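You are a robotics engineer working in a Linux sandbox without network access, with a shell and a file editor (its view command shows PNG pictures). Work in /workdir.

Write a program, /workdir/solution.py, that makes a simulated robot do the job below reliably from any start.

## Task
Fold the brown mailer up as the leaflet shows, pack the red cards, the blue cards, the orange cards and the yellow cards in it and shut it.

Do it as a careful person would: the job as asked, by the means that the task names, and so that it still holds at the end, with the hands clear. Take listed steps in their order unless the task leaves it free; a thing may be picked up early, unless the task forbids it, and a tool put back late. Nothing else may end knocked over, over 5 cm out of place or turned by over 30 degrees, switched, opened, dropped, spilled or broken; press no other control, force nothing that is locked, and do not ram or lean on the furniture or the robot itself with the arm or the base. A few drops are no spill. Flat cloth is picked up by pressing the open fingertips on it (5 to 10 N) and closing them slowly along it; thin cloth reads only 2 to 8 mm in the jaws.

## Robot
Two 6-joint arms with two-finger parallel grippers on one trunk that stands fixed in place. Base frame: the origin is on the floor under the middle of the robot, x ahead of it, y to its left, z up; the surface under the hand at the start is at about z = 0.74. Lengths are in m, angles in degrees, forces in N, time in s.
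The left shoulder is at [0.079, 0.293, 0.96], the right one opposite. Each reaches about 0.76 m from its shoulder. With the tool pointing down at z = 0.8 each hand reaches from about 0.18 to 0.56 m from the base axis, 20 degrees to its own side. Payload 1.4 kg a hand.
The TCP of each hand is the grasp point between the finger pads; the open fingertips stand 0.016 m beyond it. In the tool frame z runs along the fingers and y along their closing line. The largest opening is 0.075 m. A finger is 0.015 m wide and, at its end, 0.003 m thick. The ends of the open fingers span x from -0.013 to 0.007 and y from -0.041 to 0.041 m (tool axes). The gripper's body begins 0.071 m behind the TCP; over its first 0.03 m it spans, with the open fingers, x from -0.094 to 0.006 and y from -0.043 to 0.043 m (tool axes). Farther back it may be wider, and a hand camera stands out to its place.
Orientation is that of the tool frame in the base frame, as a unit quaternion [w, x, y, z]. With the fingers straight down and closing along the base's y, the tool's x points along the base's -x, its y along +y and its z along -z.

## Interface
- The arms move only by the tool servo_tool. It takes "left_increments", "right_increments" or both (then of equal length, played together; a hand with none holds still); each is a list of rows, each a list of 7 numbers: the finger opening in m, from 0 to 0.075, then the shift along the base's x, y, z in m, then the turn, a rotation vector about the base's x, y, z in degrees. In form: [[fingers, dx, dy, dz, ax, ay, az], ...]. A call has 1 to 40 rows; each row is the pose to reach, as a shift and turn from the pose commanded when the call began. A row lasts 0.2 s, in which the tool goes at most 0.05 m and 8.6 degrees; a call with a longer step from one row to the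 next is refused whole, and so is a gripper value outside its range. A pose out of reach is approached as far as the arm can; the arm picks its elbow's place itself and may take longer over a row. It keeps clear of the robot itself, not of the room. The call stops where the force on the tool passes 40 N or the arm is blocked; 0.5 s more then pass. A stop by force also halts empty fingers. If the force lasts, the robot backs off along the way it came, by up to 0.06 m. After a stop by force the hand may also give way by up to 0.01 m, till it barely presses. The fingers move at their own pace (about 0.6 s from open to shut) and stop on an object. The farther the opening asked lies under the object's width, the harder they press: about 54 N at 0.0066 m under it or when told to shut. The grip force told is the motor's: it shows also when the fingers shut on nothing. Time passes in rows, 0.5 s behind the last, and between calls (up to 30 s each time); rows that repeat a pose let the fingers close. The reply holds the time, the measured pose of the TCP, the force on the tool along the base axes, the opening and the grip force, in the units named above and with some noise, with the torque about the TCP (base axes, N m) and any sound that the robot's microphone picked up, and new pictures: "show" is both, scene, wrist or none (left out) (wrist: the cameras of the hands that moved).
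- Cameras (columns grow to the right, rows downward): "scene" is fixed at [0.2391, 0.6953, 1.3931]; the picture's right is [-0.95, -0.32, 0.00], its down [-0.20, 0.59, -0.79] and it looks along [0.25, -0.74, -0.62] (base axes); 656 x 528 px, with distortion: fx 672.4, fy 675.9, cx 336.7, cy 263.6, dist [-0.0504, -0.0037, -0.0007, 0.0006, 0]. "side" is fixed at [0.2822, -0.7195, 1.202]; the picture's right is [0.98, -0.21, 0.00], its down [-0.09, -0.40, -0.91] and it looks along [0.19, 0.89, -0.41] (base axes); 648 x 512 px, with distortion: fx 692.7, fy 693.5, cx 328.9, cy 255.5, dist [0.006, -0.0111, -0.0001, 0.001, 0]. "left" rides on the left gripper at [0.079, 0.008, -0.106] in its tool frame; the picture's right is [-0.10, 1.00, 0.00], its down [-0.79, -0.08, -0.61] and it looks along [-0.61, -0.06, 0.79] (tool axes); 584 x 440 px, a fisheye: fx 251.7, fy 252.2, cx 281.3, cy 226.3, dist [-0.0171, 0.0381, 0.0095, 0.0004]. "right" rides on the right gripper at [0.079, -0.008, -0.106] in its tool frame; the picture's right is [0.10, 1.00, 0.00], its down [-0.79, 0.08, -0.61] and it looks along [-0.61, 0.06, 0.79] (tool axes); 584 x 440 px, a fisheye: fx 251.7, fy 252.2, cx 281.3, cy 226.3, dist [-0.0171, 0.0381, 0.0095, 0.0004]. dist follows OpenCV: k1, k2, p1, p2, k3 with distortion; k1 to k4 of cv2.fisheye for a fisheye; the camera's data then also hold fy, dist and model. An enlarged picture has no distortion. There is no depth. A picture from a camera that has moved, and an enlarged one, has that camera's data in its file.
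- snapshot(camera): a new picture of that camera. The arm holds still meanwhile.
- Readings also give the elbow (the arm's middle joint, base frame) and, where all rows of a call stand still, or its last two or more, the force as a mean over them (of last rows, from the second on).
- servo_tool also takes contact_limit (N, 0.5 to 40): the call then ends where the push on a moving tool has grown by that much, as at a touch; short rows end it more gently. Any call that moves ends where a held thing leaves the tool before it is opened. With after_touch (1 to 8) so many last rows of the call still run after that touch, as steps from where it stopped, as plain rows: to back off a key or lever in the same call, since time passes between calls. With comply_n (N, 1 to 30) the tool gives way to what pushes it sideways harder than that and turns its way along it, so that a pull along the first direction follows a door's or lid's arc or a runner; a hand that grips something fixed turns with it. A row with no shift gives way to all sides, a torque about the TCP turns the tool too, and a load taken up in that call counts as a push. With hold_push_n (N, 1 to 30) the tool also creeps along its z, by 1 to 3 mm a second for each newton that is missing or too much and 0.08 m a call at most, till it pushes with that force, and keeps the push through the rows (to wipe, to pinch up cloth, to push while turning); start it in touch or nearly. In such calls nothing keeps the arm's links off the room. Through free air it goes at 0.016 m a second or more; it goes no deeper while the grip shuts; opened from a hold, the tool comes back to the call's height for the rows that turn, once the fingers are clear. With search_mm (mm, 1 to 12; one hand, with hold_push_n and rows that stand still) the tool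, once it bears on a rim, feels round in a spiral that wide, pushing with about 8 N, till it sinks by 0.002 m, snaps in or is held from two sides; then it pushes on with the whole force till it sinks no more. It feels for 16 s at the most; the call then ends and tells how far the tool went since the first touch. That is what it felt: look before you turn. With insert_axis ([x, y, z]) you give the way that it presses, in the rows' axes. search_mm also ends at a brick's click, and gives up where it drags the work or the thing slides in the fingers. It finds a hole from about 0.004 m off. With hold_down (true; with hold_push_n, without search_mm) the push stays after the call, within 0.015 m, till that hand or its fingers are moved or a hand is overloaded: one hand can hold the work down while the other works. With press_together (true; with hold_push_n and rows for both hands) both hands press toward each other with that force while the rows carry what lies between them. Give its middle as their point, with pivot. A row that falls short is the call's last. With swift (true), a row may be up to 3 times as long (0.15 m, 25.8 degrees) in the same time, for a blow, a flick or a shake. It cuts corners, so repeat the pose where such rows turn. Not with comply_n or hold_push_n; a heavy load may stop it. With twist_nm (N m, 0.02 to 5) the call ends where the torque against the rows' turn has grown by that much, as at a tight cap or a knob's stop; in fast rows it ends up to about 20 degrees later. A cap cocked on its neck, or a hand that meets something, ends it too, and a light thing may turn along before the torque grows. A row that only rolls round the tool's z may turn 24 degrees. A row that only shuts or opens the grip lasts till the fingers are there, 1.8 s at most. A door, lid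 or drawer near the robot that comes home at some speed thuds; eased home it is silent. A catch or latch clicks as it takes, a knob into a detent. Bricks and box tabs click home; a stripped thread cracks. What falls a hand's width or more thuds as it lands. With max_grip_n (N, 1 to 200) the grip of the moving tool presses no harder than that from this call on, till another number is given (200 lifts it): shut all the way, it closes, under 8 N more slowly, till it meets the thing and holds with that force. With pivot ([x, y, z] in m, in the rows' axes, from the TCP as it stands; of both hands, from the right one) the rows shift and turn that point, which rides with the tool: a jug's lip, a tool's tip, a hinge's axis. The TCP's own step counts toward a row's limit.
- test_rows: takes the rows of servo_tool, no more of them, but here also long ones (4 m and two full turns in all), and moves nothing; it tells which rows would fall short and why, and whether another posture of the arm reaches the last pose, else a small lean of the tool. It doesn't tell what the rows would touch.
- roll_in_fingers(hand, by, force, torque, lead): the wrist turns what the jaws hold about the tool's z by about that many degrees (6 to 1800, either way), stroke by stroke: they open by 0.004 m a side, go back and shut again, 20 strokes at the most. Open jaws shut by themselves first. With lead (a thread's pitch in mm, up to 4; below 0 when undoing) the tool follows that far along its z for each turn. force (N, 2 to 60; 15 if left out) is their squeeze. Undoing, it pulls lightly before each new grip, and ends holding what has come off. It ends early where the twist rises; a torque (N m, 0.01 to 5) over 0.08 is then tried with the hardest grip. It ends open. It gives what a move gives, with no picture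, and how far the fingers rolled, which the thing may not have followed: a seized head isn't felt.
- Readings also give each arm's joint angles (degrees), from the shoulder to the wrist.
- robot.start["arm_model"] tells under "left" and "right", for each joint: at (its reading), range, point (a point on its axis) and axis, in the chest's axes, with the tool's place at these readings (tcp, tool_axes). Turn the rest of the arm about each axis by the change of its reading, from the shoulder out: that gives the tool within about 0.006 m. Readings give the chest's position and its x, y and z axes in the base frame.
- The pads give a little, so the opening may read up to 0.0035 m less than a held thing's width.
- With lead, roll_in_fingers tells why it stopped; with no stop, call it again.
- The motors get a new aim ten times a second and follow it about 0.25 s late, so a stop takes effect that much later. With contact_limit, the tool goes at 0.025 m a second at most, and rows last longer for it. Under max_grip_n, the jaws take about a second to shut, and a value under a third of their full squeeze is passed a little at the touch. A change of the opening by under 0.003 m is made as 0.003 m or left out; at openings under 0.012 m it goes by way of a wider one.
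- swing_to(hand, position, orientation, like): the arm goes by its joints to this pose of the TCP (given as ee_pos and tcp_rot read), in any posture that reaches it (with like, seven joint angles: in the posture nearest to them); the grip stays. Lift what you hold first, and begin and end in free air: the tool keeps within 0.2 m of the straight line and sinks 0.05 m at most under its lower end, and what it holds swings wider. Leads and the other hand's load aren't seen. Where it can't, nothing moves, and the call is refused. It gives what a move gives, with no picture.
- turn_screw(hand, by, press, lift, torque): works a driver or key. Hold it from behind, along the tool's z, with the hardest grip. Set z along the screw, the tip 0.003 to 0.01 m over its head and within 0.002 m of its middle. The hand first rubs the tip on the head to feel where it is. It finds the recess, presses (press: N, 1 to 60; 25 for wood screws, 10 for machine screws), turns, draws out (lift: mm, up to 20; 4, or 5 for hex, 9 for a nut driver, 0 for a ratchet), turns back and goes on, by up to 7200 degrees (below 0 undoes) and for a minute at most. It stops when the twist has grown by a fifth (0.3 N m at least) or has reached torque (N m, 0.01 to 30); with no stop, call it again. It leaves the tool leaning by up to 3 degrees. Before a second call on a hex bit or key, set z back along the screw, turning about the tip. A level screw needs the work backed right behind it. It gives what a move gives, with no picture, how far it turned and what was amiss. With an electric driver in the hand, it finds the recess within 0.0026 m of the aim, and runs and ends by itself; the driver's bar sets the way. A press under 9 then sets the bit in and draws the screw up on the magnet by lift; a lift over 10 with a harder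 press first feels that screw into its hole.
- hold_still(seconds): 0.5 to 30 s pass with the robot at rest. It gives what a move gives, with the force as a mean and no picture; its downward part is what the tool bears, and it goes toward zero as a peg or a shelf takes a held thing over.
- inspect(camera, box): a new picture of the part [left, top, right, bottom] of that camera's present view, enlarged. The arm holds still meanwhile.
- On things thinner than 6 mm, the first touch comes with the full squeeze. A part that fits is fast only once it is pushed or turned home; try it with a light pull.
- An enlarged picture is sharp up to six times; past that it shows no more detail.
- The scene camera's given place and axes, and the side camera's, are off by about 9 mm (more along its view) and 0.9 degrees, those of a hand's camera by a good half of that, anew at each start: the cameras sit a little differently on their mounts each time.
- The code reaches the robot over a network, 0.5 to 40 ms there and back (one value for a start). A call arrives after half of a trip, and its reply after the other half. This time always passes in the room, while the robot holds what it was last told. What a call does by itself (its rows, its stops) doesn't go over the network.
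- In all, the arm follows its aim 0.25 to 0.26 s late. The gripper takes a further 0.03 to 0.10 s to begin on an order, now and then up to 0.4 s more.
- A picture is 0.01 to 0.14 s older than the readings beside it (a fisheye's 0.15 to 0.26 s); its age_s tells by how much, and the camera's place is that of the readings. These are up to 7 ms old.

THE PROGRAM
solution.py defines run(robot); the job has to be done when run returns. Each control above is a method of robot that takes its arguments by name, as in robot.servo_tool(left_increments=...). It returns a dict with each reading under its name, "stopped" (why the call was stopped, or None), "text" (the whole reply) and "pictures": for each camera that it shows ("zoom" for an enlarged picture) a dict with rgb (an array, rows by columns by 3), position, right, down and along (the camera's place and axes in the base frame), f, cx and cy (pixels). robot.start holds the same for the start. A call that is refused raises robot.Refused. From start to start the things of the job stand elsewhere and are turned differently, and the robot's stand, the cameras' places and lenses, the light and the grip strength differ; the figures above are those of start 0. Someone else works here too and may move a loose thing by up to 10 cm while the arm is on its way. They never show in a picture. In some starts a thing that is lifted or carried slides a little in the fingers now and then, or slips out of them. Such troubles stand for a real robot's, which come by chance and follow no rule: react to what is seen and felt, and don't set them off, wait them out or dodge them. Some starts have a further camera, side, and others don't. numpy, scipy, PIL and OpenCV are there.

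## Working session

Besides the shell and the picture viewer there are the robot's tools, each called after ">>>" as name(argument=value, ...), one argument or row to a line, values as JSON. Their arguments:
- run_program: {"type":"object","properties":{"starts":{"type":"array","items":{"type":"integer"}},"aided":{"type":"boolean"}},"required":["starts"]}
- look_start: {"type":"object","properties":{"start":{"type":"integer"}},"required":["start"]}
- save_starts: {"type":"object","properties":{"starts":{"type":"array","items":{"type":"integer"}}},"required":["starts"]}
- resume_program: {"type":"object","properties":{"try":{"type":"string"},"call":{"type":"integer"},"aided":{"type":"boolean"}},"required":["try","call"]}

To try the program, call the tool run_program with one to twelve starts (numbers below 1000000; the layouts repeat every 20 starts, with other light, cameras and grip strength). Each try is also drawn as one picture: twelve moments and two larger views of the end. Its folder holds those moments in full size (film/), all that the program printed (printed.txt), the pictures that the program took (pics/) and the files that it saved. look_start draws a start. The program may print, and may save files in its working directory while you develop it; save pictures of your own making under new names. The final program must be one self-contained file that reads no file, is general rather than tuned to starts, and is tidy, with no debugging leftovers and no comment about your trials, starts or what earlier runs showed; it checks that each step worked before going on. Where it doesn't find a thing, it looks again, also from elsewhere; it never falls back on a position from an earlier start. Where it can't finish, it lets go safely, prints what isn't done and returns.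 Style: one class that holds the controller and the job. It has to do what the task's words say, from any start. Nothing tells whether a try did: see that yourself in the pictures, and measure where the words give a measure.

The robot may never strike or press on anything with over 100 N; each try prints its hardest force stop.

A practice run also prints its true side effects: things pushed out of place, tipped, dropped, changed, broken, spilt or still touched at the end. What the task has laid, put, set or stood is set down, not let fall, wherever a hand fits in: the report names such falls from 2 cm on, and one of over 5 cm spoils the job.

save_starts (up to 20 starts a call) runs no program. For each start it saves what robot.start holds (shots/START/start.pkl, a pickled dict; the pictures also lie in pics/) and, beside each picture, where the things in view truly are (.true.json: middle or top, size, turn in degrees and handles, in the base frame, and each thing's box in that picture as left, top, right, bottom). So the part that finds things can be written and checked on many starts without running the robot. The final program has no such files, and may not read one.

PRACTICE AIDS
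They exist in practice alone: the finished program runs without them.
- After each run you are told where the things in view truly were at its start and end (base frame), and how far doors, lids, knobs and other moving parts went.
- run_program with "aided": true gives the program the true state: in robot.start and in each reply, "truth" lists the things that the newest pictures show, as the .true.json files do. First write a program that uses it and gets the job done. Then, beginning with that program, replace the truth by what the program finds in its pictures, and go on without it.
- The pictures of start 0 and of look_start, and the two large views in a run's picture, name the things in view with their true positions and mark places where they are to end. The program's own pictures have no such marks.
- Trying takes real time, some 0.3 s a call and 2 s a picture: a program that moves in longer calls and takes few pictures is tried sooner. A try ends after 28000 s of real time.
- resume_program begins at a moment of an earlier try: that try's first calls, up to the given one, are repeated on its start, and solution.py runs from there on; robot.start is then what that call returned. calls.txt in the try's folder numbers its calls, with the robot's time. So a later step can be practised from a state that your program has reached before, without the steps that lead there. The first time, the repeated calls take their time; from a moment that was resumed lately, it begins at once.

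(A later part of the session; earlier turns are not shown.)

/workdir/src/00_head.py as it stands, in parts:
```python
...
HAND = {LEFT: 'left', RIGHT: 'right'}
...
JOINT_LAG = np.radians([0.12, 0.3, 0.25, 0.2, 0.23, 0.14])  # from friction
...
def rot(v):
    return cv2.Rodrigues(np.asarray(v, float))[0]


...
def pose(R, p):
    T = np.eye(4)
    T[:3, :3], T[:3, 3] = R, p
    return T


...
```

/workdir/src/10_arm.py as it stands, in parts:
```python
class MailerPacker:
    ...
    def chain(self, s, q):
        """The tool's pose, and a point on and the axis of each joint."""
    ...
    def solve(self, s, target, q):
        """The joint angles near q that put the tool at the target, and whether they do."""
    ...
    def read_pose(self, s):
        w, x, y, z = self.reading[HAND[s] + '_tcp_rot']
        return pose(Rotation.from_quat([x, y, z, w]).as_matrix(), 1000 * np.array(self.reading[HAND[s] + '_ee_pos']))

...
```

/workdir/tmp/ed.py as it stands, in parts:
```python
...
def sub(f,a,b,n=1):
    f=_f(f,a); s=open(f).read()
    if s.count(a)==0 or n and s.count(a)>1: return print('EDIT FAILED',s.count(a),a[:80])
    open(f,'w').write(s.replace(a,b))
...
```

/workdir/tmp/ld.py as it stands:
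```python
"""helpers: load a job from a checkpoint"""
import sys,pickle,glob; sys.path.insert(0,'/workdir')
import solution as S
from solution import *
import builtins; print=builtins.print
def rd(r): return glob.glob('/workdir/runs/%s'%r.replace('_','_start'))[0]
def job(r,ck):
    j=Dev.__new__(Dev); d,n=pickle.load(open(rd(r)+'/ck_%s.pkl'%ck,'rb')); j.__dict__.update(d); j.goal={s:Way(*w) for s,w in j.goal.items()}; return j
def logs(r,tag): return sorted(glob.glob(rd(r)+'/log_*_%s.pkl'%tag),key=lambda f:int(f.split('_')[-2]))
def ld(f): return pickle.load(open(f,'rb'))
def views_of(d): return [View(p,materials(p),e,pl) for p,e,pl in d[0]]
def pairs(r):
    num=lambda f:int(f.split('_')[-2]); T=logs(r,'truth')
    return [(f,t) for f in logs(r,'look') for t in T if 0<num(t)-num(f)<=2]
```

```bash
cd /workdir && cat src/20_look.py; cat src/90_dev.py; cat full.sh b.sh strip.py tmp/mockall.sh
```

```text
    # ---- Seeing ----

    def posture(self, s):
        """The joint angles, with the gears' backlash on the side that they last moved from."""
        return self.joints(s) - BACKLASH * self.drive[s][1] / JOINT_LAG

    def eye(self, s, q):
        return nudged(self.stand @ self.chain(s, q + self.slack(s, q))[0] @ self.mount[s], self.trim[s][6:])

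    def picture(self, camera):
        picture = self.robot.snapshot(camera=camera)['pictures'][camera]
        return View(picture, materials(picture), camera_pose(picture), (9, 0.9))

    def view(self, s):
        return self.picture(HAND[s])._replace(eye=self.eye(s, self.posture(s)), play=(0.7, 0.2))

    def lookout(self, s, x, y, height, *tilt):
        R = lean(s, *tilt)
        return Way(pose(R, [x, np.clip(self.box[1, 3], -40, 40) + s * y, TABLE + height] - R @ TIP), 75, np.zeros(3))

    def tour(self, lookouts):
        """Takes each hand's camera round the lookouts; gives the hand, its posture and the view of each."""
        shots = []
        self.move({s: self.lookout(s, *lookouts[-1]) for s in HAND})
        for s in HAND:
            for place in lookouts:
                self.move({s: self.lookout(s, *place)}, speed=160, rest=1)
                shots.append((s, self.posture(s), self.view(s)))
        return shots

    def fit_arms(self, sights):
        """Sets the joints' offsets, the cameras' mounts, the trunk's stand and the blank's place so that
        each posture puts its camera where its picture of the blank was taken from."""
        box, spread = self.box, np.r_[12, 12, 1.2, 5, 0.5, 1, np.tile([1, 1, 1, 2, 2, 2, 4, 4, 5, 0.5, 0.5, 0.5], 2)]

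        def errors(x):
            y = x * spread
            self.box = nudged(box, [*y[:2], 0, 0, 0, y[2]])
            self.stand = hinge([*y[4:6], 0], np.array([380, 0, TABLE]), np.radians(1)) @ pose(np.eye(3), y[3] * W)
            self.trim = dict(zip(HAND, y[6:].reshape(2, 12)))
            gaps = [self.mount[s] @ inv(self.box @ seen) @ self.eye(s, q) @ inv(self.mount[s]) for s, q, seen in sights]
            return np.r_[np.ravel([np.r_[D[:3, 3], 3 * np.degrees(rotvec(D[:3, :3]))] for D in gaps]) / 0.6, x]

        fit = least_squares(errors, np.zeros(len(spread)), loss='soft_l1', f_scale=2, max_nfev=15)
        return 0.6 * np.linalg.norm(errors(fit.x)[:6 * len(sights)]) / np.sqrt(1 + 6 * len(sights))

    def sight(self, view, search):
        """The view with its camera where the flat blank's edges put it, or None if they do not show."""
        if search:
            seen = find_shape([view], self.box, {}, np.arange(-9, 10, 3), 60)
            view = view._replace(eye=self.box @ inv(seen) @ view.eye)
        view, = refine([view._replace(play=(15, 3))], self.box, {}, (0.01,) * 3, {}, REACHES if search else REACHES[2:])[2]
        evidence = support([view], self.box, {})
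        return view if (evidence > 0.2).sum() > max(120, 3 * (evidence < -0.15).sum()) else None

    def find_blank(self):
        """Finds the flat blank with the fixed cameras; gives the scene camera's pose in its frame."""
        views = [self.picture(camera) for camera in ('scene', 'side') if camera in self.robot.start['pictures']]
        rough = find_shape(views, pose(np.eye(3), [330, 0, TABLE + HALF]), {}, np.arange(-45, 46, 3), 220)
        self.box, _, views = refine(views, rough, {}, (10, 10, 3), {}, REACHES)
        return inv(self.box) @ views[0].eye

    def calibrate(self):
        """The arms lie some degrees from their readings: measures that against the flat blank, which
        has to lie still meanwhile. Gives the views that it took."""
        for _ in range(4):
            scene = self.find_blank()
            shots = self.tour(LOOKOUTS)
            self.log('tour', [(s, q, view.picture) for s, q, view in shots])
            still = agreement([self.picture('scene')._replace(eye=self.box @ scene)], self.box, {})
            self.note('still', 100 * still)
            if still < 0.1:
                continue
            for search in (True, False):
                views = [self.sight(view._replace(eye=self.eye(s, q)), search) for s, q, view in shots]
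                sights = [(s, q, inv(self.box) @ view.eye) for (s, q, _), view in zip(shots, views) if view]
                error = self.fit_arms(sights)
            self.note('calibration', [sum(t[0] == s for t in sights) for s in HAND], error * 10)
            if error < 1.5 and all(sum(hand == s for hand, *_ in sights) > 6 for s in HAND):
                self.scene = self.box @ scene
                return [view._replace(eye=self.eye(s, q)) for s, q, view in shots]
        raise Setback('the flat blank is not to be seen')

    def survey(self, views):
        """Maps the table, the packs, and how high the other things stand."""
        green, paper = (sum(from_above(view, name, 0) for view in views) for name in ('table', 'paper'))
        self.table = footprint([GRID[grown(grown(green >= 4, -8), 8)]]) > 0
        self.ground = np.zeros(self.table.shape)
        self.find_packs(views)
        loose = grown(footprint(panel_corners(self.box, {}) + [pack_corners(T) for T in self.packs.values()]), 12)
        other = grown(grown((green < 2) & ~loose & (GRID[..., 0] > GRID[self.table][:, 0].min() + 20), -8), 8) & grown(self.table, -10)
        leaflet = 1.9 * CELL * np.cumsum(other & (paper >= 2) & (GRID[..., 0] > 550), 0)
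        self.ground = np.max([60 * other, leaflet * grown(grown(leaflet, -20), 32), 125 * (GRID[..., 0] < 175)], 0)
        self.choose_stations()

    def choose_stations(self):
        """The lid is creased near the robot, the back wall where the table bears all of the base, and
        the rest farther out; all as far left as leaves the packs room."""
        x, y, _ = GRID[self.table].T
        middle = np.clip(y[np.abs(x - 480) < 40].max() - 284, -52, 80)
        self.edge = x[np.abs(y - middle) < 20].min()
        ahead = 275, np.clip(self.edge + 90, 275, 360), 395
        self.near, self.borne, self.far = (pose(np.eye(3), [x, middle, TABLE + HALF]) for x in ahead)
        self.station = self.near

    def find_packs(self, views, colours=COLOURS, within=150):
        """Finds packs on the table, each near where it was last if that is known. Tells whether all were seen."""
        seen = True
        for colour in (colour for colour in colours if colour not in self.packed):
            near = covered([self.packs[colour]], within) if colour in self.packs else True
            T = find_pack(views, colour, self.table & (self.ground == 0) & near)
            if T is None:
                seen = False
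            else:
                self.packs[colour] = T
        return seen

    def match(self, views, box, angles, creases):
        """The mailer's place and crease angles near the expected ones, and how well the views bear them out."""
        angles = {**angles, **self.locked}
        box, _, views = refine(views, box, angles, (8, 8, 3), {}, REACHES[1:6])
        for name in creases:
            expected = angles.get(name, 0)
            angles[name] = scan_crease(views, box, angles, name, expected - max(45, expected), expected + 45)
        box, angles, views = refine(views, box, angles, (3, 3, 1), {name: 3.0 for name in angles if name not in self.locked}, REACHES[3:])
        return Fit(agreement(views, box, angles), box, angles)

    def look(self, *creases, hands=HAND):
        """Finds the mailer and the packs anew, and measures the creases named."""
        for ahead in (0, 80):
            self.park(*hands, ahead=ahead)
            views = [self.view(s) for s in hands] + [self.picture('scene')._replace(eye=self.scene, play=(1, 0.1))]
            self.log('look', ([(v.picture, v.eye, v.play) for v in views], self.box, dict(self.angles), creases))
            fit = self.match(views, self.box, self.angles, creases)
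            for undone in (0, 1, 0.5):
                if fit.score < 0.75 * self.last_fit.score:
                    angles = {name: a + undone * (self.last_fit.angles.get(name, 0) - a) for name, a in self.angles.items()}
                    other = self.match(views, find_shape(views, self.box, angles, np.arange(-36, 37, 3), 140), angles, creases)
                    fit = other if other.score > fit.score + 0.03 else fit
            if np.linalg.norm((fit.box - self.box)[:2, 3]) > 15:
                fit = self.match(views, fit.box, fit.angles, creases)
            self.share = fit.score
            if fit.score > 0.15:
                self.last_fit, self.box, self.angles = fit, fit.box, dict(fit.angles)
                self.find_packs(views)
                return
            creases = self.loose_creases()
        raise Setback('the mailer is not to be seen')

    def loose_creases(self):
        return [name for name in PANELS if name in self.angles and name not in self.locked]

import pickle, json, time, os
np.set_printoptions(precision=1, suppress=True, linewidth=170)
MOCK = False
import builtins
def print(*a, file=None, tell=False):
    if MOCK or tell: builtins.print(*a, file=file)
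    if not MOCK:
        with open('log.txt', 'a') as f: builtins.print(*a, file=f)
CFG = json.load(open('/workdir/src/cfg.json'))
NAMES = {'front wall': 'front', 'back wall': 'back', 'lid': 'lid', 'tuck flap': 'flap', 'lid flap': 'flap', 'flap': 'flap'}
for _s in HAND:
    for _a, _b in (('back ear', 'back ear'), ('front ear', 'front ear'), ('outer wall', 'outer'), ('wall top', 'top'), ('inner wall', 'inner'), ('lid wing', 'wing')):
        NAMES[HAND[_s] + ' ' + _a] = (_b, _s)
def short(n): return n if isinstance(n, str) else ''.join(w[0] for w in n[0].split()) + 'LR'[n[1] < 0]
class Proxy:
    def __init__(s, robot): s._r = robot; s.n = 0; s.start = robot.start; s.Refused = robot.Refused
    def __getattr__(s, name):
        f = getattr(s._r, name)
        def g(**kw):
            s.n += 1; r = f(**kw)
            odd = [l for l in r['text'].split('\n') if name == 'servo_tool' and not l.startswith(('t:', 'left_', 'right_', 'chest', 'left joints allow', 'right joints allow', 'stops so far'))]
            if odd: print('NOTE', s.n, [o[:230] for o in odd])
            F = [np.linalg.norm(r.get(h + '_wrist_force', 0)) for h in HAND.values()]
            if max(F) > 32 and name == 'servo_tool':
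                import traceback; print('FORCE', s.n, np.round(F), [x.name for x in traceback.extract_stack()[-6:-3]])
            far = [l for l in r['text'].split('\n') if l.startswith('stops so far')]
            if far and far != getattr(s, 'far', None): s.far = far; print('STOPS', s.n, name, far, r['stopped'])
            if name in ('servo_tool', 'hold_still') and not MOCK and hasattr(s, 'job'):
                import traceback
                with open('moves.pkl', 'ab') as h: pickle.dump((s.n, [x.name for x in traceback.extract_stack()[-7:-2]], {k: v for k, v in r.items() if k not in ('pictures', 'truth')}, dict(s.job.aim), dict(s.job.drive), {k: tuple(w) for k, w in s.job.goal.items()}, s.job.box), h)
            if name == 'hold_still' and hasattr(s, 'job'): s.job.reading = r
            return r
        return g
class Dev(MailerPacker):
    def dev_hook(self, *a): pass
    def trace(self, panel, a, f, off):
        true = ''
        if CFG.get('truth', 1) and not MOCK and len(self.traced) % 3 == 2 and CFG.get('trace'): self.peek(None, at=apply(panel_poses(self.angles)[panel], PANELS[panel].point), cams=('scene',)); true = '=%.0f' % self.fresh.get(panel, -99) + (',%.0f,%.0f' % tuple(self.fresh.get((k, panel[1]), -99) for k in ('top', 'inner')) if panel[0] == 'outer' else '')
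        self.traced.append('%.0f%s/%.1f(%.0f,%.0f)' % (a, true, f, *off[:2]))
    def bend(self, s, panel, *a, **k):
        self.traced = []; r = super().bend(s, panel, *a, **k)
        if not MOCK: print('  B', short(panel), ' '.join(self.traced))
        return r
    def load(self, s): return np.full(3, 1e-9) * 0 + [0, 0, 1e-9] if MOCK else super().load(s)
    def log(self, tag, data):
        if not MOCK: pickle.dump(data, open('log_%03d_%s.pkl' % (self.robot.n, tag), 'wb'))
    def set_gauge(self):
        if MOCK or not CFG.get('truth', 1): return
        self.peek(None); self.gauge = self.box @ inv(self.true_box); D = inv(self.true_box) @ self.box
        print('gauge', D[:3, 3], '%.1f' % np.degrees(rotvec(D[:3, :3])[2]), 'near', self.near[:2, 3])
    def calibrate(self):
        if MOCK: self.tour(); return []
        return super().calibrate()
    def survey(self, views):
        if MOCK:
            self.__dict__.update(pickle.load(open('/workdir/tmp/maps/%d.pkl' % self.robot._r.tag, 'rb'))); self.choose_stations(); self.ground[(self.ground == 60) & ~grown(self.table, -10)] = 0; self.ground[GRID[..., 0] < 175] = 125; return
        super().survey(views); self.set_gauge()
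        self.log('map', {k: getattr(self, k) for k in ('table', 'ground', 'near', 'far', 'packs', 'box')})
    def find_packs(self, *a):
        if MOCK:
            self.packs.update({c: T for c, T in getattr(self, 'mock_packs', {}).items() if c not in self.packs and c not in self.packed}); return True
        old = dict(self.packs); r = super().find_packs(*a)
        for c in old:
            if np.linalg.norm((old[c] - self.packs[c])[:2, 3]) > 10: print('WARN moved', c, old[c][:2, 3].round(), self.packs[c][:2, 3].round(), '#%d' % self.robot.n)
        return r
    def view(self, s):
        return View(None, None, None, None) if MOCK else super().view(s)
    def holds_pack(self, s): return MOCK or super().holds_pack(s)
    def look(self, *creases, hands=HAND):
        if MOCK:
            self.mock_packs = {**getattr(self, 'mock_packs', {}), **self.packs}; return self.park(*hands)
        super().look(*creases, hands=hands)
        if not CFG.get('truth', 1):
            return print('#%d look %.2f' % (self.robot.n, self.share), self.box[:2, 3], '%.1f' % np.degrees(rotvec(self.box[:3, :3])[2]), ' '.join('%s %.0f' % (short(k), self.angles[k]) for k in creases), '{%s}' % ' '.join(map(short, creases)))
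        box, angles, packs = self.box, dict(self.angles), dict(self.packs); self.peek(None)
        for k in angles:
            if k not in self.fresh: self.true_angles[k] = angles[k]
        D = inv(self.gauge @ self.true_box) @ box; T = self.true_angles
        print('#%d look %.2f at' % (self.robot.n, self.share), box[:2, 3].round(), '%.0f' % np.degrees(rotvec(box[:3, :3])[2]), 'err', D[:2, 3], '%.1f' % np.degrees(rotvec(D[:3, :3])[2]),
              ' '.join('%s %.0f' % (short(k), T.get(k, 0)) + '(%+.0f)' % (angles[k] - T.get(k, 0)) * (k in self.fresh) for k in angles if k in creases or abs(angles[k] - T.get(k, 0)) > 5.5), '{%s}' % ' '.join(map(short, creases)))
        self.log('truth', (self.gauge @ self.true_box, dict(T), set(self.fresh), {c: self.seen.get(c + ' cards') for c in COLOURS}, self.gauge))
        if CFG.get('truth', 1) == 2: self.box = self.gauge @ self.true_box; self.angles = {k: T.get(k, 0) for k in angles}
    def note(self, *a): print(*[np.round(x, 1) if isinstance(x, (float, np.ndarray)) else x for x in a])
    def zoom(self, cam, half=190, at=(30, 0, 45)):
        p = self.first['pictures'][cam]
        C = pose(np.stack([p['right'], p['down'], p['along']], 1), 1000 * np.array(p['position']))
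        P = apply(inv(C) @ self.box, at); u = P[:2] / P[2] * p['f'] + [p['cx'], p['cy']]; r = half * p['f'] / P[2]; h, w = p['rgb'].shape[:2]
        out = self.robot.inspect(camera=cam, box=[int(max(0, u[0] - r)), int(max(0, u[1] - r * .8)), int(min(w, u[0] + r)), int(min(h, u[1] + r * .8))])
        if not MOCK: cv2.imwrite('z%d.jpg' % self.robot.n, out['pictures']['zoom']['rgb'][..., ::-1])
        return out
    def peek(self, tag, half=230, at=(50, 0, 45), cams=('scene', 'side')):
        if MOCK or not CFG.get('truth', 1): return
        A, seen = {}, {}
        for cam in cams:
            if cam not in self.first['pictures']: continue
            for t in self.zoom(cam, half, at).get('truth') or []:
                seen[t['name']] = t
                if 'now' in t: A[NAMES.get(t['name'][13:], t['name'])] = t['now']
        self.fresh = A; self.true_angles = {**getattr(self, 'true_angles', {}), **A}; self.seen = {**getattr(self, 'seen', {}), **seen}
        m = seen.get('brown mailer'); where = ''
        if m:
            self.true_box = self.box_of(seen); D = inv(self.box) @ self.gauge @ self.true_box
            where = 'off %s %.1f tilt %s' % (D[:2, 3], np.degrees(rotvec(D[:3, :3])[2]), m['tilt'])
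        old = getattr(self, 'told', {}); self.told = dict(self.true_angles)
        if tag: print('#%d t%.0f %s:' % (self.robot.n, self.reading['t'], tag), ' '.join('%s %.0f' % (short(k), v) for k, v in sorted(A.items(), key=lambda kv: short(kv[0])) if abs(v - old.get(k, 0)) > 2), where)
    def tell(self, tag, s):
        if MOCK or not CFG.get('truth', 1): return
        D = inv(self.box) @ self.gauge @ self.true_box
        print('   #%d %s:' % (self.robot.n, tag), ' '.join('%s %.0f' % (short(k), self.fresh[k]) for k in ('front', 'back', *((n, s) for n in ('front ear', 'back ear', 'outer', 'top', 'inner'))) if k in self.fresh), D[:2, 3].round(), '%.0f' % np.degrees(rotvec(D[:3, :3])[2]), 'tilt', self.seen['brown mailer']['tilt'])
    def tips(self, s, point=(0, 0, 8), r=95):
        p = self.first['pictures'][HAND[s]]; u = project(p, apply(inv(self.mount[s]), point))
        out = self.robot.inspect(camera=HAND[s], box=[int(u[0] - r), int(u[1] - r * .6), int(u[0] + r), int(u[1] + r * .6)])
        cv2.imwrite('z%d.jpg' % self.robot.n, out['pictures']['zoom']['rgb'][..., ::-1]); return self.robot.n
    def wrench(self, s, point):
        q = self.joints(s); T, P, A = self.chain(s, q)
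        torque = (self.solve(s, self.aim[s], q)[0] - self.drive[s][1] - q) / SERVO_GIVE
        J = np.c_[np.cross(A, apply(T, point) - P) / 1000, A]; w = np.linalg.lstsq(J, torque, rcond=1e-3)[0]
        true = self.stand @ self.chain(s, q + self.slack(s, q) - DRIVE_GIVE * torque)[0]
        return self.box[:3, :3].T @ w[:3], self.box[:3, :3].T @ w[3:], inv(self.box) @ true, np.degrees(q)
    def box_of(self, seen):
        m = seen['brown mailer']; P, Q = [[0, 0]], [m['centre'][:2]]
        for n, t in seen.items():
            k = NAMES.get(n[13:])
            if k and 'pivot' in t:
                pn = PANELS[k]; T = panel_poses(self.true_angles)[pn.parent]
                if pn.parent == 'base' or (pn.parent in ('back', ) and abs(self.true_angles.get('back', 0)) < 1 and k == 'lid') or k[0] == 'top': P.append(apply(T, pn.point)[:2]); Q.append(t['pivot'][:2])
        P, Q = np.array(P, float), 1000 * np.array(Q); yaw = np.radians(m['yaw'] + 90)
        if len(P) > 2:
            p, q = P - P.mean(0), Q - Q.mean(0); y2 = np.arctan2((p[:, 0] * q[:, 1] - p[:, 1] * q[:, 0]).sum(), (p * q).sum()); yaw += np.clip(y2 - yaw, -0.009, 0.009)
        R = rot(yaw * W); return pose(R, [*(Q.mean(0) - R[:2, :2] @ P.mean(0)), 741.5])
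    def checkpoint(self, name):
        if MOCK: return
        pickle.dump(({k: ({s: tuple(w) for s, w in v.items()} if k == 'goal' else tuple(v) if k == 'last_fit' else v) for k, v in self.__dict__.items() if k not in ('robot', 'dev_hook')}, self.robot.n), open('ck_%s.pkl' % name, 'wb'))
        print('== checkpoint', name, 'call', self.robot.n)
def run(robot):
    robot = Proxy(robot)
    if CFG.get('resume'):
        ck, (d, robot.n) = min(((c, pickle.load(open('/workdir/runs/%s/ck_%s.pkl' % (r, c), 'rb'))) for r, c in CFG['resume']), key=lambda x: abs(x[1][0]['reading']['t'] - robot.start['t']))
        CFG['steps'] = CFG['steps'][CFG['steps'].index('@' + ck) + 1:]
        job = Dev.__new__(Dev); job.__dict__.update(d); job.robot = robot; job.reading = robot.start; job.goal = {s: Way(*w) for s, w in job.goal.items()}
        job.last_fit = Fit(*d.get('last_fit', (0.5, job.box, dict(job.angles))))
        job.drags = d.get('drags', [])
        if 'edge' not in d: st = job.station; job.choose_stations(); job.station = st if st[0, 3] > 390 else job.near
    else:
        job = Dev(robot); job.first = robot.start; job.true_angles = {}
        job.gauge = np.eye(4)
        if MOCK: job.box = job.box_of({t['name']: t for t in robot.start['truth']})
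        job.log('start', robot.start)
    env = dict(globals(), j=job); robot.job = job
    for i, step in enumerate(CFG['steps']):
        if step.startswith('@'): job.checkpoint(step[1:])
        else:
            try: exec(open('/workdir/src/' + step[1:]).read() if step[0] == '<' else step, env)
            except Setback as e: print('SETBACK', robot.n, step, e, tell=True); break
            except Exception:
                import traceback; print('CRASH', robot.n, step, traceback.format_exc()[-600:], tell=True); break
    print('END call %d t %.0f' % (robot.n, job.reading['t']), tell=True)
#!/bin/bash
# full.sh truth [first step index] [last] [resume json]
python3 - "$@" <<'P'
import sys,json,subprocess
S=["j.find_blank()","j.survey(j.calibrate())","j.look()","@cal","j.arrange()","@arr","j.crease((\"wing\", LEFT), 83, partial(j.crease_wing, LEFT), 155)","@wing","j.crease_lid()","@lid","j.crease_walls()","@walls","j.crease_ears()","@ears","j.build_sides([RIGHT])","@side1","j.build_sides([LEFT])","@side2","j.pack_all()","@packed","j.close_box()","@end"]
a=sys.argv[1:]; cfg={}
if a[0]=='mock': S=["print(j.robot._r.tag);j.survey(0)"]+S[2:]
else: cfg['truth']=int(a[0])
if len(a)>1 and a[1]!='-': S=S[:S.index('@'+a[1])+1]
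if len(a)>2: cfg['resume']=[[x.split(':')[0].replace('_','_start'),x.split(':')[1]] for x in a[2:]]
subprocess.run(['./b.sh',json.dumps({**cfg,'steps':S})])
P
#!/bin/bash
# usage: b.sh 'json cfg'
cd /workdir/src && echo "$1" > cfg.json && cat [0-8]*.py 90_dev.py > ../solution.py && python3 -m py_compile ../solution.py
"""builds the self-contained solution.py from src/"""
import ast,glob,re,sys
s=''.join(open(f).read()+('\n' if f[-12:-10]>='00' else '') for f in sorted(glob.glob('/workdir/src/[0-8]*.py')))
for a in (' or MOCK','None if MOCK else '," or CFG.get('fail', 0) and force == 16 and CFG.pop('fail')"): s=s.replace(a,'')
drop=set(); DEV=('note','peek','log','trace','show','tell')
for n in ast.walk(ast.parse(s)):
    v=n.value if isinstance(n,ast.Expr) else None
    if isinstance(v,ast.IfExp): v=v.body
    if (isinstance(v,ast.Call) and ast.unparse(v.func) in ['self.'+d for d in DEV]+['show'] or isinstance(n,ast.FunctionDef) and n.name=='show'
        or isinstance(n,ast.If) and re.match('MOCK|CFG',ast.unparse(n.test)) or isinstance(n,ast.Assign) and ast.unparse(n.targets[0])=='self.share'):
        drop|=set(range(n.lineno,n.end_lineno+1+isinstance(n,ast.FunctionDef)))
s='\n'.join(l for i,l in enumerate(s.split('\n'),1) if i not in drop)
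s=re.sub(r'\n{3,}(?=    )','\n\n',s); s=re.sub(r'\n{4,}','\n\n\n',s).rstrip()+'\n\n\ndef run(robot):\n    MailerPacker(robot).run()\n'
assert not re.search(r'MOCK|CFG|self\.(%s)\('%'|'.join(DEV),s); compile(s,'x','exec')
open(sys.argv[1] if len(sys.argv)>1 else '/workdir/solution.py','w').write(s); print(s.count('\n'),'lines')
cd /workdir; export OMP_NUM_THREADS=1
python3 dev/mock2.py ${1:-0,1,2,3,4,5,6,7,8,9} -v > tmp/a.txt 2>&1 & python3 dev/mock2.py ${2:-10,11,12,13,14,15,16,17,18,19} -v > tmp/b.txt 2>&1; wait
python3 - <<'P'
import re,collections
T=open('/workdir/tmp/a.txt').read()+open('/workdir/tmp/b.txt').read(); G=collections.defaultdict(dict); story=[]
for l in T.split('\n'):
    if l.startswith('!!'):
        m=re.match(r"!! (\d+) call \d+ (\[.*?\]) (\{.*)",l); w=[x for x in eval(m[2]) if not x.startswith(('insist','attempt','<','crease:','bend'))]
        for k,v in eval(m[3]).items():
            key=(' '.join(w[-2:]),k,str(v[1][1:])[:44] if 'card' not in k else ''); G[key][m[1]]=min(v[0],G[key].get(m[1],99))
    elif re.match(r'\d+$',l): story.append('\n'+l+':')
    elif l.startswith(('shift','drag')): story.append(l[0]+l.split()[1][0])
    elif l.startswith(('SETBACK','CRASH','left','Trace','  File')) or 'Error' in l: story.append('<'+l[:150]+'>')
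print(' '.join(story).replace('\n','| '))
for k,v in sorted(G.items()):
    if 'park' not in k[0] or 'ik' not in k[1]: print(*k,' '.join('%s:%d'%x for x in v.items()) if len(v)<7 else '%d layouts, min %d'%(len(v),min(v.values())))
P
```

```bash
cd /workdir && cat dev/mock2.py; diff /tmp/src_097/10_arm.py src/10_arm.py; grep DRAG_TILTS /tmp/src_097/00_head.py; nproc
```

```text
"""usage: mock2.py start[,start..] [-v] ; dry-runs solution.py (dev build) without physics"""
import sys,io,contextlib,os,pickle,json
G={'__name__':'sol'}; exec(compile(open('/workdir/solution.py').read(),'solution.py','exec'),G); globals().update({k:v for k,v in G.items() if k!='__name__'})
G['DRIVE_GIVE'][:]=0; G['MOCK']=True
SP=np.array([(0,.09,0,-.118,.018),(0,.04,0,-.125,.007),(0,-.044,0,-.105,.028),(0,-.044,0,-.135,.028),(0,-.003,.038,-.085,.01),(0,-.003,-.038,-.085,.01),(0,-.078,.035,-.088,.01),(0,-.078,-.035,-.088,.01),(0,-.088,0,-.066,.01),(0,-.002,.02,-.06,.009),(0,-.002,-.02,-.06,.009),(0,-.003,0,.008,.007),(0,-.01,0,-.02,.013),(0,-.03,0,-.05,.02),(0,-.085,0,-.11,.013),
 (1,0,0,-.03,.028),(2,.04,0,-.07,.028),(2,.07,0,-.07,.03),(2,.04,0,-.03,.028),(2,0,0,0,.036),(3,0,0,-.06,.03),(3,0,0,-.12,.03),(3,0,0,-.18,.03)])*[1,1000,1000,1000,1000]
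def frame(z,x):
    z=unit(z); x=np.asarray(x,float); x=unit(x-z*(x@z)); return np.stack([x,np.cross(z,x),z],1)
def spheres(k,s,q,g=0):
    T,P,Ax=k.chain(s,q)
    if s<0: Ax=Ax*np.array([1,1,1,1,-1,-1])[:,None]
    F=[T,pose(frame(-Ax[5],-Ax[4]),P[5]),pose(frame(np.cross(Ax[4],Ax[3]),Ax[4]),P[3]),pose(frame(P[3]-P[2],Ax[3]),P[3])]
    return np.array([apply(F[int(p[0])],p[1:4]+np.array([0,(np.sign(p[2]) if i in (9,10) else 0)*g/2,0])) for i,p in enumerate(SP)])
def d_body(c):
    dx=c[:,0]-157; dz=np.maximum(790-c[:,2],c[:,2]-852); d=np.hypot(np.maximum(dx,0),np.maximum(dz,0))+np.minimum(np.maximum(dx,dz),0)-SP[:,4]; return d.min(),int(d.argmin())
def d_arms(a,b):
    d=np.linalg.norm(a[:,None]-b,axis=-1)-SP[:,4,None]-SP[:,4]; return d.min(),tuple(map(int,np.unravel_index(d.argmin(),d.shape)))
def d_table(c):
    d=c[:,2]-SP[:,4]-740; d[11:13]=1000; return d.min(),int(d.argmin())
import functools
@functools.lru_cache(200)
def hand_points(g):
    """points with radii, tool frame"""
    F=finger_points(g).reshape(4,-1,7,3)[:,::3].reshape(-1,3)
    B=np.array([(x,y,z) for x in np.linspace(-94,6,9) for y in np.linspace(-41,41,8) for z in (-64,-74,-84) if abs(y)>40 or x in(-94,6) or z==-64])
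    R=np.array([(x,k*(g/2+23),-60) for x in np.linspace(-92,3,8) for k in (1,-1)])
    P=np.vstack([F,B,R]); P=np.c_[P,np.zeros(len(P))]
    return np.vstack([P,SP[[0,2,3,14],1:],[(x,0,-124,6) for x in range(0,90,10)],[(-44,0,z,30) for z in (-160,-185)]])
def poly_dist(outline,Q):
    a=outline; d=np.roll(outline,-1,0)-a; t=np.clip(((Q[:,None,:2]-a)*d).sum(-1)/((d*d).sum(-1)+1e-9),0,1)
    e=np.linalg.norm(Q[:,None,:2]-a-t[...,None]*d,axis=-1).min(1); e[inside(outline,Q)]=0
    return np.hypot(e,Q[:,2])-1.5
def clearance(T,g,angles,skip=(),tipfree=0):
    H=hand_points(round(g)); H=H[H[:,2]<16-tipfree+.01]; P=apply(T,H[:,:3]); best=(99,None)
    for n,X in panel_poses(angles).items():
        if n is None or n in skip or abs(X[2,2]-1)<1e-3 and abs(X[2,3])<1: continue
        Q=apply(inv(X),P); near=np.abs(Q[:,2])-H[:,3]<best[0]
        if not near.any(): continue
        d=poly_dist(PANELS[n].outline,Q[near])-H[near,3]; i=d.argmin()
        if d[i]<best[0]: best=(d[i],(n,tuple(H[near][i,:3].round().astype(int).tolist())))
    return best
def d_panels(job,T,g): return clearance(inv(job.box)@T,g,job.angles)
def things(n):
    P=GRID[pickle.load(open('/workdir/tmp/maps/%d.pkl'%n,'rb'))['table']]; x=447+50*round((P[:,0].min()-120+4)/50); y=-290+50*round((P[:,1].max()-377)/50)
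    return np.array([(x+a,y+b,6,794) for a,b in((-50,50),(50,50),(0,0),(-50,-50),(50,-50))]+[(x+a,y+b,20,770) for a,b in((-187,-42),(-259,-43),(-125,2),(-191,32),(-263,30))])
def d_things(C,T,g,c):
    H=hand_points(round(g)); P=np.vstack([apply(T,H[:,:3]),c]); r=np.r_[H[:,3],SP[:,4]]
    a=np.linalg.norm(P[:,None,:2]-C[:,:2],axis=-1)-C[:,2]; b=P[:,2,None]-C[:,3]; d=np.hypot(np.maximum(a,0),np.maximum(b,0))+np.minimum(np.maximum(a,b),0)-r[:,None]
    i,k=np.unravel_index(d.argmin(),d.shape); return d.min(),('peg' if k<5 else 'roll',tuple(H[i,:3].round().astype(int).tolist()) if i<len(H) else int(i-len(H)))
SG=np.array([[1-2*((k>>i)&1) for i in range(6)] for k in range(32)])
def amp(k,s,q):
    T,P,A=k.chain(s,q); J=np.c_[np.cross(A,T[:3,3]-P)/1000,A]; M=np.linalg.inv(J)[:3]*(JOINT_LAG/SERVO_GIVE)
    return np.linalg.norm(SG@M.T,axis=1).max()
class Mock:
    class Refused(Exception): pass
    def __init__(m,start,tag=''):
        m.start=start; m.k=MailerPacker(m); m.q={s:m.k.joints(s) for s in HAND}; m.T={s:m.k.read_pose(s) for s in HAND}; m.g={s:start[HAND[s]+'_grip_width'] for s in HAND}; m.t=0; m.n=0; m.tag=tag; m.bad=[]; m.held={}; m.C=things(tag)
    def reply(m):
        r=dict(stopped=None,text='t: 0',t=round(m.t,1),pictures=dict(m.start['pictures'],zoom=m.start['pictures']['scene']),truth=[])
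        for s,h in HAND.items():
            T=m.T[s] if s not in m.held else m.held[s]; q=Rotation.from_matrix(T[:3,:3]).as_quat(); r[h+'_ee_pos']=(T[:3,3]/1000).tolist(); r[h+'_tcp_rot']=[q[3],*q[:3]]; r[h+'_wrist_force']=[0,0,0]; r[h+'_grip_width']=.066 if abs(m.g[s]-.02)<1e-6 else m.g[s]; r[h+'_finger_force']=0
            r[h+'_joint angles']=list(np.insert(np.degrees(m.q[s]),2,0))
        return r
    def servo_tool(m,**kw):
        m.n+=1; R={s:kw[h+'_increments'] for s,h in HAND.items() if h+'_increments' in kw}; T0=dict(m.T); worst={}
        def note(k,v,x):
            if k not in worst or v<worst[k][0]: worst[k]=(round(float(v)),x)
        f=sys._getframe()
        while f and f.f_code.co_name!='move': f=f.f_back
        job,speed=(f.f_locals['self'],f.f_locals['speed']) if f else (None,0)
        pushing={s:any(np.abs(w.push).max()>0 for w in f.f_locals['paths'][s]) for s in R} if f else {}
        for s in R:
            m.held.pop(s,None)
            if f and np.abs(job.goal[s].push).max()>0: m.held[s]=job.goal[s].pose
        N=len(next(iter(R.values())))
        for i in range(N):
            m.t+=0.2
            for s,rows in R.items():
                r=rows[i]; m.g[s]=r[0]; m.T[s]=pose(rot(np.radians(r[4:]))@T0[s][:3,:3],T0[s][:3,3]+1000*np.array(r[1:4])); m.q[s],ok=m.k.solve(s,m.T[s],m.q[s]); lim=m.k.arm[s]['range']; mg=np.degrees(np.minimum(m.q[s]-lim[:,0],lim[:,1]-m.q[s]))
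                mg[2]-=13; am=amp(m.k,s,m.q[s])
                if am>9: note('AMP '+HAND[s],-am,('%d/%d'%(i,N),'j5' if abs(np.sin(m.q[s][4]))<.5 else 'j3'))
                if not ok or mg.min()<5: note('ik '+HAND[s],mg.min() if ok else -99,('%d/%d'%(i,N),'j%d'%(mg.argmin()+1)))
            c={s:spheres(m.k,s,m.q[s],1000*m.g[s]) for s in HAND}
            for s in R:
                for n,f in (('body',d_body),('table',d_table)):
                    d,j=f(c[s])
                    if d<(28 if n=='body' else -999 if pushing.get(s) else 5): note(n+' '+HAND[s],d,('%d/%d'%(i,N),j))
            for s in R:
                if s<0 and m.T[s][1,3]<m.C[0,1]+190:
                    d,j=d_things(m.C,m.T[s],1000*m.g[s],c[s])
                    if d<14: note('THINGS'+'*'*int(pushing[s]),d,('%d/%d'%(i,N),j))
                if speed>=100 and not pushing[s]:
                    d,j=d_panels(job,m.T[s],1000*m.g[s])
                    if d<4: note('card '+HAND[s],d,('%d/%d'%(i,N),j))
            d,j=d_arms(c[1],c[-1])
            for s,Th in m.held.items():
                if s not in R:
                    d2,j2=d_arms(spheres(m.k,s,m.k.solve(s,Th,m.q[s])[0],1000*m.g[s]),c[-s])
                    if d2<d: d,j=d2,j2+('held',)
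            if d<22: note('arms',d,('%d/%d'%(i,N),j))
        m.t+=0.5
        if worst:
            f=sys._getframe(); where=[]
            while f:
                if f.f_code.co_filename=='solution.py' and f.f_code.co_name not in('g','play','move','run'): where.append('%s:%d'%(f.f_code.co_name,f.f_lineno))
                f=f.f_back
            m.bad.append(worst); print('!!',m.tag,'call',m.n,where[::-1],worst,file=sys.stderr)
        return m.reply()
    def other(m,**kw): m.n+=1; return m.reply()
    snapshot=inspect=hold_still=test_rows=other
def load(n):
    import glob
    st=pickle.load(open('/workdir/shots/%d/start.pkl'%n,'rb')); T={}
    for f in glob.glob('/workdir/shots/%d/pics/*.true.json'%n):
        d=json.load(open(f))
        for t in (d if isinstance(d,list) else d.get('things',d)): T[t['name']]=t
    st['truth']=list(T.values()); return st
if __name__=='__main__':
    os.chdir('/workdir/tmp'); G['CFG'].pop('resume',None); G['CFG'].pop('cal',None); G['CFG']['steps']=G['CFG'].get('before',[])+G['CFG']['steps']
    for n in (range(20) if sys.argv[1]=='all' else map(int,sys.argv[1].split(','))):
        m=Mock(load(n),n)
        with contextlib.redirect_stdout(io.StringIO()) as o: G['run'](m)
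        if '-v' in sys.argv: print(o.getvalue())
    print('dry run done: %d calls %.0f s'%(m.n,m.t))
17a18
>         self.drags = []
127a129,131
>     def lag(self, s):
>         return self.place(self.goal[s]) - self.tip(s)
> 
129,135c133,136
<         """Takes out what the hand lies off its way point, unless something holds it off."""
<         def off():
<             return np.linalg.norm(self.tip(s) - self.place(self.goal[s]))
< 
<         for _ in range(3):
<             before, asked = off(), self.aim[s]
<             if before < within:
---
>         """Takes out what the hand lies off its way point, unless something holds it off. Gives what is left."""
>         for _ in range(4):
>             before, asked = self.lag(s), self.aim[s]
>             if not within < np.linalg.norm(before) < 20:
140,141c141,143
<             self.note('settle', before, off()) if before > 2 else 0
<             if off() > max(2, 0.7 * before):
---
>             self.note('settle', np.linalg.norm(before), np.linalg.norm(self.lag(s))) if np.linalg.norm(before) > 2 else 0
>             within *= 1.25
>             if np.linalg.norm(before) > 4 and abs(self.lag(s) @ before / (before @ before) - 1) < 0.1:
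143a146,154
>         return np.linalg.norm(self.lag(s))
> 
>     def catch_up(self, *hands):
>         """Pulls harder for as long as hands that draw something along trail their way points."""
>         for _ in range(5):
>             lags = {s: self.box[:3, :3] @ self.lag(s) * (1, 1, 0) for s in hands}
>             if max(map(np.linalg.norm, lags.values())) < 4:
>                 break
>             self.move({s: self.goal[s]._replace(push=self.goal[s].push + 0.14 * np.clip(lag, -15, 15)) for s, lag in lags.items()}, speed=30, rest=1)
151a163
>         first = 45
153c165
<             rows, increments = self.limit_steps(rows), {}
---
>             rows, increments = self.limit_steps(rows, first), {}
174c186
<             rows = {s: path[done:] for s, path in rows.items()}
---
>             rows, first = {s: path[done:] for s, path in rows.items()}, 45 if done == 40 else 8
176,177c188,189
<     def limit_steps(self, rows):
<         """Splits the rows that are longer than the robot takes."""
---
>     def limit_steps(self, rows, longest):
>         """Splits the rows that are longer than the robot takes, and the first into steps of that length."""
181c193
<             count = int(max(max(np.linalg.norm(D[:3, 3]) / 45, np.linalg.norm(rotvec(D[:3, :3])) / 0.14) for D in steps)) + 1
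---
>             count = int(max(max(np.linalg.norm(D[:3, 3]) / longest, np.linalg.norm(rotvec(D[:3, :3])) / 0.14) for D in steps)) + 1
184a197
>             longest = 45
DRAG_TILTS = (0, 25, 0), (0, 42, 0), (0, 25, 70), (-35, 20, 90), (20, 52, 0), (-20, 52, 25), (35, 25, 0), (50, 30, 0)
2
```

```bash
cd /workdir && python3 - <<'P'
s=open('dev/mock2.py').read()
s=s.replace("m.T={s:m.k.read_pose(s) for s in HAND};","m.T={s:m.k.read_pose(s) for s in HAND}; m.cmd=dict(m.T);")
s=s.replace("T0=dict(m.T); worst={}","T0=dict(m.cmd); worst={}")
s=s.replace("m.T[s]=pose(rot(np.radians(r[4:]))@T0[s][:3,:3],T0[s][:3,3]+1000*np.array(r[1:4])); m.q[s],ok=m.k.solve(s,m.T[s],m.q[s]);","m.cmd[s]=pose(rot(np.radians(r[4:]))@T0[s][:3,:3],T0[s][:3,3]+1000*np.array(r[1:4])); qc,ok=m.k.solve(s,m.cmd[s],m.q[s]); m.q[s]=np.clip(m.q[s],qc-JOINT_LAG,qc+JOINT_LAG); m.T[s]=m.k.chain(s,m.q[s])[0];")
open('dev/mock2.py','w').write(s)
import sys; sys.path.insert(0,'tmp')
from ed import *
sub('00',"(35, 25, 0), (50, 30, 0)\n","(35, 25, 0), (50, 30, 0),\n              (20, 52, 0), (-20, 52, 25))\n")
sub('00',"DRAG_TILTS = (0, 25, 0)","DRAG_TILTS = ((0, 25, 0)")
P
cat tmp/ed.py; grep -n -A1 DRAG_TILTS src/00_head.py
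```

```text
import glob
def _f(f,a):
    f='/workdir/src/%s.py'%{'F':'30_fold','A':'10_arm','P':'25_pack','L':'20_look','D':'90_dev','V':'05_vision','H':'00_head','C':'08_class'}.get(f,f)
    return ([g for g in [f]+sorted(glob.glob('/workdir/src/*.py')) if a in open(g).read()]+[f])[0]
def sub(f,a,b,n=1):
    f=_f(f,a); s=open(f).read()
    if s.count(a)==0 or n and s.count(a)>1: return print('EDIT FAILED',s.count(a),a[:80])
    open(f,'w').write(s.replace(a,b))
def between(f,a,b,new):
    f=_f(f,a); s=open(f).read()
    if s.count(a)!=1: return print('EDIT FAILED',s.count(a),a[:80])
    i=s.index(a); k=s.index(b,i+1) if b else len(s); open(f,'w').write(s[:i]+new+s[k:])
37:DRAG_TILTS = (0, 25, 0), (0, 42, 0), (25, 25, 0), (20, 42, 0), (0, 25, 70), (-35, 20, 90), (-20, 44, 25), (35, 25, 0), (50, 30, 0)
38-# Each pack's place in the box, u and side, and how the hand rolls there to lean away from the nearer wall.Traceback (most recent call last):
  File "<stdin>", line 8, in <module>
  File "/workdir/tmp/ed.py", line 6, in sub
    f=_f(f,a); s=open(f).read()
  File "/workdir/tmp/ed.py", line 4, in _f
    return ([g for g in [f]+sorted(glob.glob('/workdir/src/*.py')) if a in open(g).read()]+[f])[0]
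                                                                           ~~~~^^^
FileNotFoundError: [Errno 2] No such file or directory: '/workdir/src/00.py'
```

```bash
cd /workdir && python3 - <<'P'
import sys; sys.path.insert(0,'tmp')
from ed import *
sub('H',"(35, 25, 0), (50, 30, 0)\n","(35, 25, 0), (50, 30, 0),\n              (20, 48, 0), (-20, 50, 25), (20, 52, 0))\n")
sub('H',"DRAG_TILTS = (0, 25, 0)","DRAG_TILTS = ((0, 25, 0)")
P
./full.sh mock; cat tmp/plan.py; cat tmp/why.py; time python3 tmp/plan.py 17 -p | tail -20
```

```text
"""plan.py layouts [seed0 seed1] [-p]: runs only the pack planner in the mock"""
import sys; A=sys.argv[1:]; sys.argv=['x']; sys.path.insert(0,'/workdir/dev')
import mock2; from mock2 import *
os.chdir('/workdir/tmp'); tiles=[]
class Fast(Mock):
    def servo_tool(m,**kw):
        m.n+=1; T0=dict(m.T)
        for s,h in HAND.items():
            rows=kw.get(h+'_increments',[])
            for r in rows[2::3]+rows[-1:]:
                m.g[s]=r[0]; m.T[s]=pose(rot(np.radians(r[4:]))@T0[s][:3,:3],T0[s][:3,3]+1000*np.array(r[1:4])); m.q[s],ok=m.k.solve(s,m.T[s],m.q[s]); lim=m.k.arm[s]['range']; q=np.clip(m.q[s],lim[:,0]+[0,0,.2,0,0,0],lim[:,1])
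                if not ok or np.abs(q-m.q[s]).max()>0:
                    f=sys._getframe(); w=[]
                    while f: w+=['%s%d'%(f.f_code.co_name,f.f_lineno)]*(f.f_code.co_filename=='solution.py' and f.f_code.co_name not in('g','play','move')); f=f.f_back
                    t='IK:%s:j%d'%(w[0],np.abs(q-m.q[s]).argmax()+1)
                    if t not in story: story.append(t)
                    q[2]=max(q[2],.5); m.q[s]=q
        return m.reply()
def draw(j,tag):
    if '-p' not in A: return
    im=np.full(j.table.shape+(3,),255,np.uint8); im[j.table]=(200,235,200); im[j.ground>0]=(150,150,150)
    if len(j.locked)<10: b=j.busy(); im[b]=im[b]*np.array([1,.9,.9])
    im[footprint(panel_corners(j.box,j.angles))>0]=(90,130,170)
    for c,T in j.packs.items(): im[covered([T])]={'red':(0,0,255),'blue':(255,0,0),'orange':(0,140,255),'yellow':(0,210,210)}[c]
    im=cv2.resize(im[180::-1,::-1],None,fx=1.5,fy=1.5,interpolation=0); cv2.putText(im,tag,(3,14),0,.5,(0,0,0)); tiles.append(im)
story=[]
def note(self,*a):
    if a and isinstance(a[0],str) and a[0] in('shift','drag','left crowding'): story.append(a[0][0]+(a[1][0] if a[0][0]!='l' else 'C'+''.join(c[0] for c in a[1]))); draw(self,'%d %s'%(self.robot._r.tag,story[-1]))
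G['Dev'].note=note
def disturb(j,rng):
    if rng is None or not j.packs: return
    c=rng.choice(list(j.packs))
    for _ in range(200):
        a=rng.uniform(0,360); T=nudged(j.packs[c],[*rng.uniform(40,100)*turn(W,a)[0],0,0,rng.uniform(-40,40)]); m=covered([T],4)
        if j.table[m].all() and not (j.ground[m]>0).any() and not (m&covered([P for k,P in j.packs.items() if k!=c],4)).any() and not (m&(footprint(panel_corners(j.box,j.angles))>0)).any(): j.packs[c]=T; story.append('*'+c[0]); return
J=[0]
def stage(j,n):
    J[0]=j
    story.append('/')
    if n==1: j.box=j.station=j.far; j.angles.update({'back':80,'lid':-70,'flap':65,'front':85,**{(k,s):90 for s in HAND for k in('wing','front ear','back ear')}})
    if n==2: j.locked={k:90 for k in list(PANELS)[1:] if k not in('lid','flap') and k[0]!='wing'}; j.angles.update(j.locked)
    j.look()
G.update(stage=stage,disturb=disturb)
seeds=range(int(A[1]),int(A[2])) if len(A)>2 and A[1]!='-p' else [0]
for n in (range(20) if A[0]=='all' else A[0].split(',')):
  if ':' in str(n): n,k=n.split(':'); seeds=[int(k)]
  n=int(n)
  for seed in seeds:
    G['rng']=np.random.default_rng([n,seed]) if seed else None; S=['j.survey(0)','j.look()','j.arrange()','stage(j,1)','j.arrange()','stage(j,2)','j.pack_all()']
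    S.insert(2 if seed%2 else 6,'disturb(j,rng)'); G['CFG'].clear(); G['CFG']['steps']=S; story.clear()
    with contextlib.redirect_stdout(io.StringIO()) as o: G['run'](Fast(load(n),n))
    draw(J[0],'end')
    builtins.print(n,seed,' '.join(story),*[l for l in o.getvalue().split('\n') if l.startswith(('SETB','CRASH','  File')) or 'Error' in l],flush=True)
if tiles:
    tiles=tiles[:16]; tiles+=[tiles[0]*0]*(-len(tiles)%4); cv2.imwrite('m1.png',np.vstack([np.hstack(tiles[i:i+4]) for i in range(0,len(tiles),4)]))
import sys; sys.path.insert(0,'/workdir/tmp')
from ld import *
def why(self,s,ways,obstacles):
    poses=[blend(a.pose,b.pose,t) for a,b in zip([self.goal[s]]+ways,ways) for t in (1/3,2/3,1)]
    fingers=finger_points(ways[-1].grip)[::3]; out=[]
    for i,T in enumerate(poses):
        F,B=apply(T,fingers),apply(T,BULK[:,:3])
        if (F[:,2]<on_map(obstacles[0],F)).any(): out.append(('F',i))
        d=B[:,2]-BULK[:,3]-on_map(obstacles[1],B)-5
        if (d<0).any(): out.append(('B%d'%d.argmin(),i,int(d.min()),B[d.argmin()].round().tolist()))
    q,(low,high)=self.joints(s),self.arm[s]['range'].T
    for i,T in enumerate(poses):
        q,reached=self.solve(s,T,q); m=np.minimum(q-low,high-q)-JOINT_MARGIN
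        if not reached or (m<0).any(): out.append(('j%d'%m.argmin(),i,int(np.degrees(m.min())),reached))
    return out[:3]
if __name__=='__main__':
  ims=[]
  for r in ('097_38','097_39'):
    j=job(r,'side2'); T=j.packs['red']; ob=j.obstacles('red'); print(r,T[:2,3],np.degrees(rotvec(T[:3,:3])[2]),j.box[:2,3]); s=1
    for tilt in (22,30,10):
        for held in (T,nudged(T,180*np.r_[0,0,0,W])): print(tilt,why(j,s,j.reach(s,held,tilt),ob))
    for tilt in DRAG_TILTS:
        R=lean(s,*tilt); on=Way(pose(R,apply(T,PACK[2]*W)-R@TIP),0,np.zeros(3)); print(tilt,why(j,s,j.route(s,j.shifted(on,10*W),150),ob))
    im=cv2.cvtColor(np.uint8(np.clip(ob[0]-TABLE,0,200)*1.2),cv2.COLOR_GRAY2BGR); im[j.table&(ob[0]==TABLE)]=(40,120,40); im[covered([T])]=(0,0,255); ims.append(cv2.resize(im[::-1,::-1],None,fx=2,fy=2,interpolation=0))
  cv2.imwrite('/workdir/tmp/m1.png',np.hstack(ims)); print(np.degrees(j.arm[1]['range']))
17 0 / / db so dysolution.py:1020: RuntimeWarning: divide by zero encountered in scalar divide
  self.note('inside', *[(c, T[:2, 3].round().tolist(), round(np.degrees(np.arctan(-T[0, 0] / T[1, 0])))) for c, T in self.packed.items()])

real	0m3.439s
user	0m3.482s
sys	0m0.087s
```

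```bash
cd /workdir && time bash tmp/mockall.sh | grep -v "set_crease.* card\|arms ((7, 8\|pick.*AMP\|set_down.*AMP"
```

```text
| 0: dy so sy sb sr | 1: sb sr | 2: sb dr | 3: sr sb | 4: sy sr do | 5: sb sr | 6: sr sb | 7: so dy sy sr sb | 8: sb sr | 9: sy so sb dr so dr | 10: sy so sr sb | 11: sr dy | 12: dr so dr dy | 13: sb sr sy | 14: db sb dy | 15: sb sr so dy | 16: sy sb sr do | 17: db so dy | 18: do so sr so dy | 19: sr sb do
build_side:1439 raise_side:1388 THINGS (('peg', (-19, -41, -64)),) 10:10 15:10
build_sides:1626 build_side:1443 card left  20 layouts, min -1
build_sides:1626 build_side:1443 card right  20 layouts, min -1
crease_ears:1622 crease_ear:1328 ik left ('j3',) 0:5 6:5 7:5 8:5 13:5 19:5
crease_ears:1622 crease_ear:1328 ik right ('j3',) 2:5 3:5 16:5 18:5
crease_front_wall:1222 fold_over:1179 ik right ('j3',) 2:4 3:4 16:4 18:4
crease_walls:1613 crease_back_wall:1295 AMP left ('j3',) 2:-13 11:-9 12:-9
crease_walls:1613 crease_back_wall:1311 card left  20 layouts, min 2
drag_pack:966 drag:976 AMP right ('j3',) 0:-10 11:-15 17:-10
drag_pack:966 drag:978 AMP right ('j3',) 0:-10 11:-15 17:-10
look:1761 park:1096 AMP left ('j3',) 2:-9 3:-9 16:-9 18:-9
pinch_panel:1199 pinch_up:1115 body right (9,) 9 layouts, min 25
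swing_up:1653 raise_lid:1474 card left  20 layouts, min 2
swing_up:1653 raise_lid:1474 card right  20 layouts, min 4
swing_up:1653 raise_lid:1479 ik left ('j3',) 10:2 11:2 12:2 15:2 17:2
tidy:1049 drag:976 arms ((17, 8),) 2:22 3:22 16:22 18:22
tidy:1049 drag:976 arms ((8, 17),) 10:20 11:20 12:20 15:20 17:20
real	2m56.286s
user	5m32.855s
sys	0m0.372s
```

```bash
cd /workdir && ./full.sh 1 && rm -rf /tmp/src_098 && cp -r src /tmp/src_098 && df -h . | tail -1
```

```text
/dev/vda        252G   12G   70G  15% /
```

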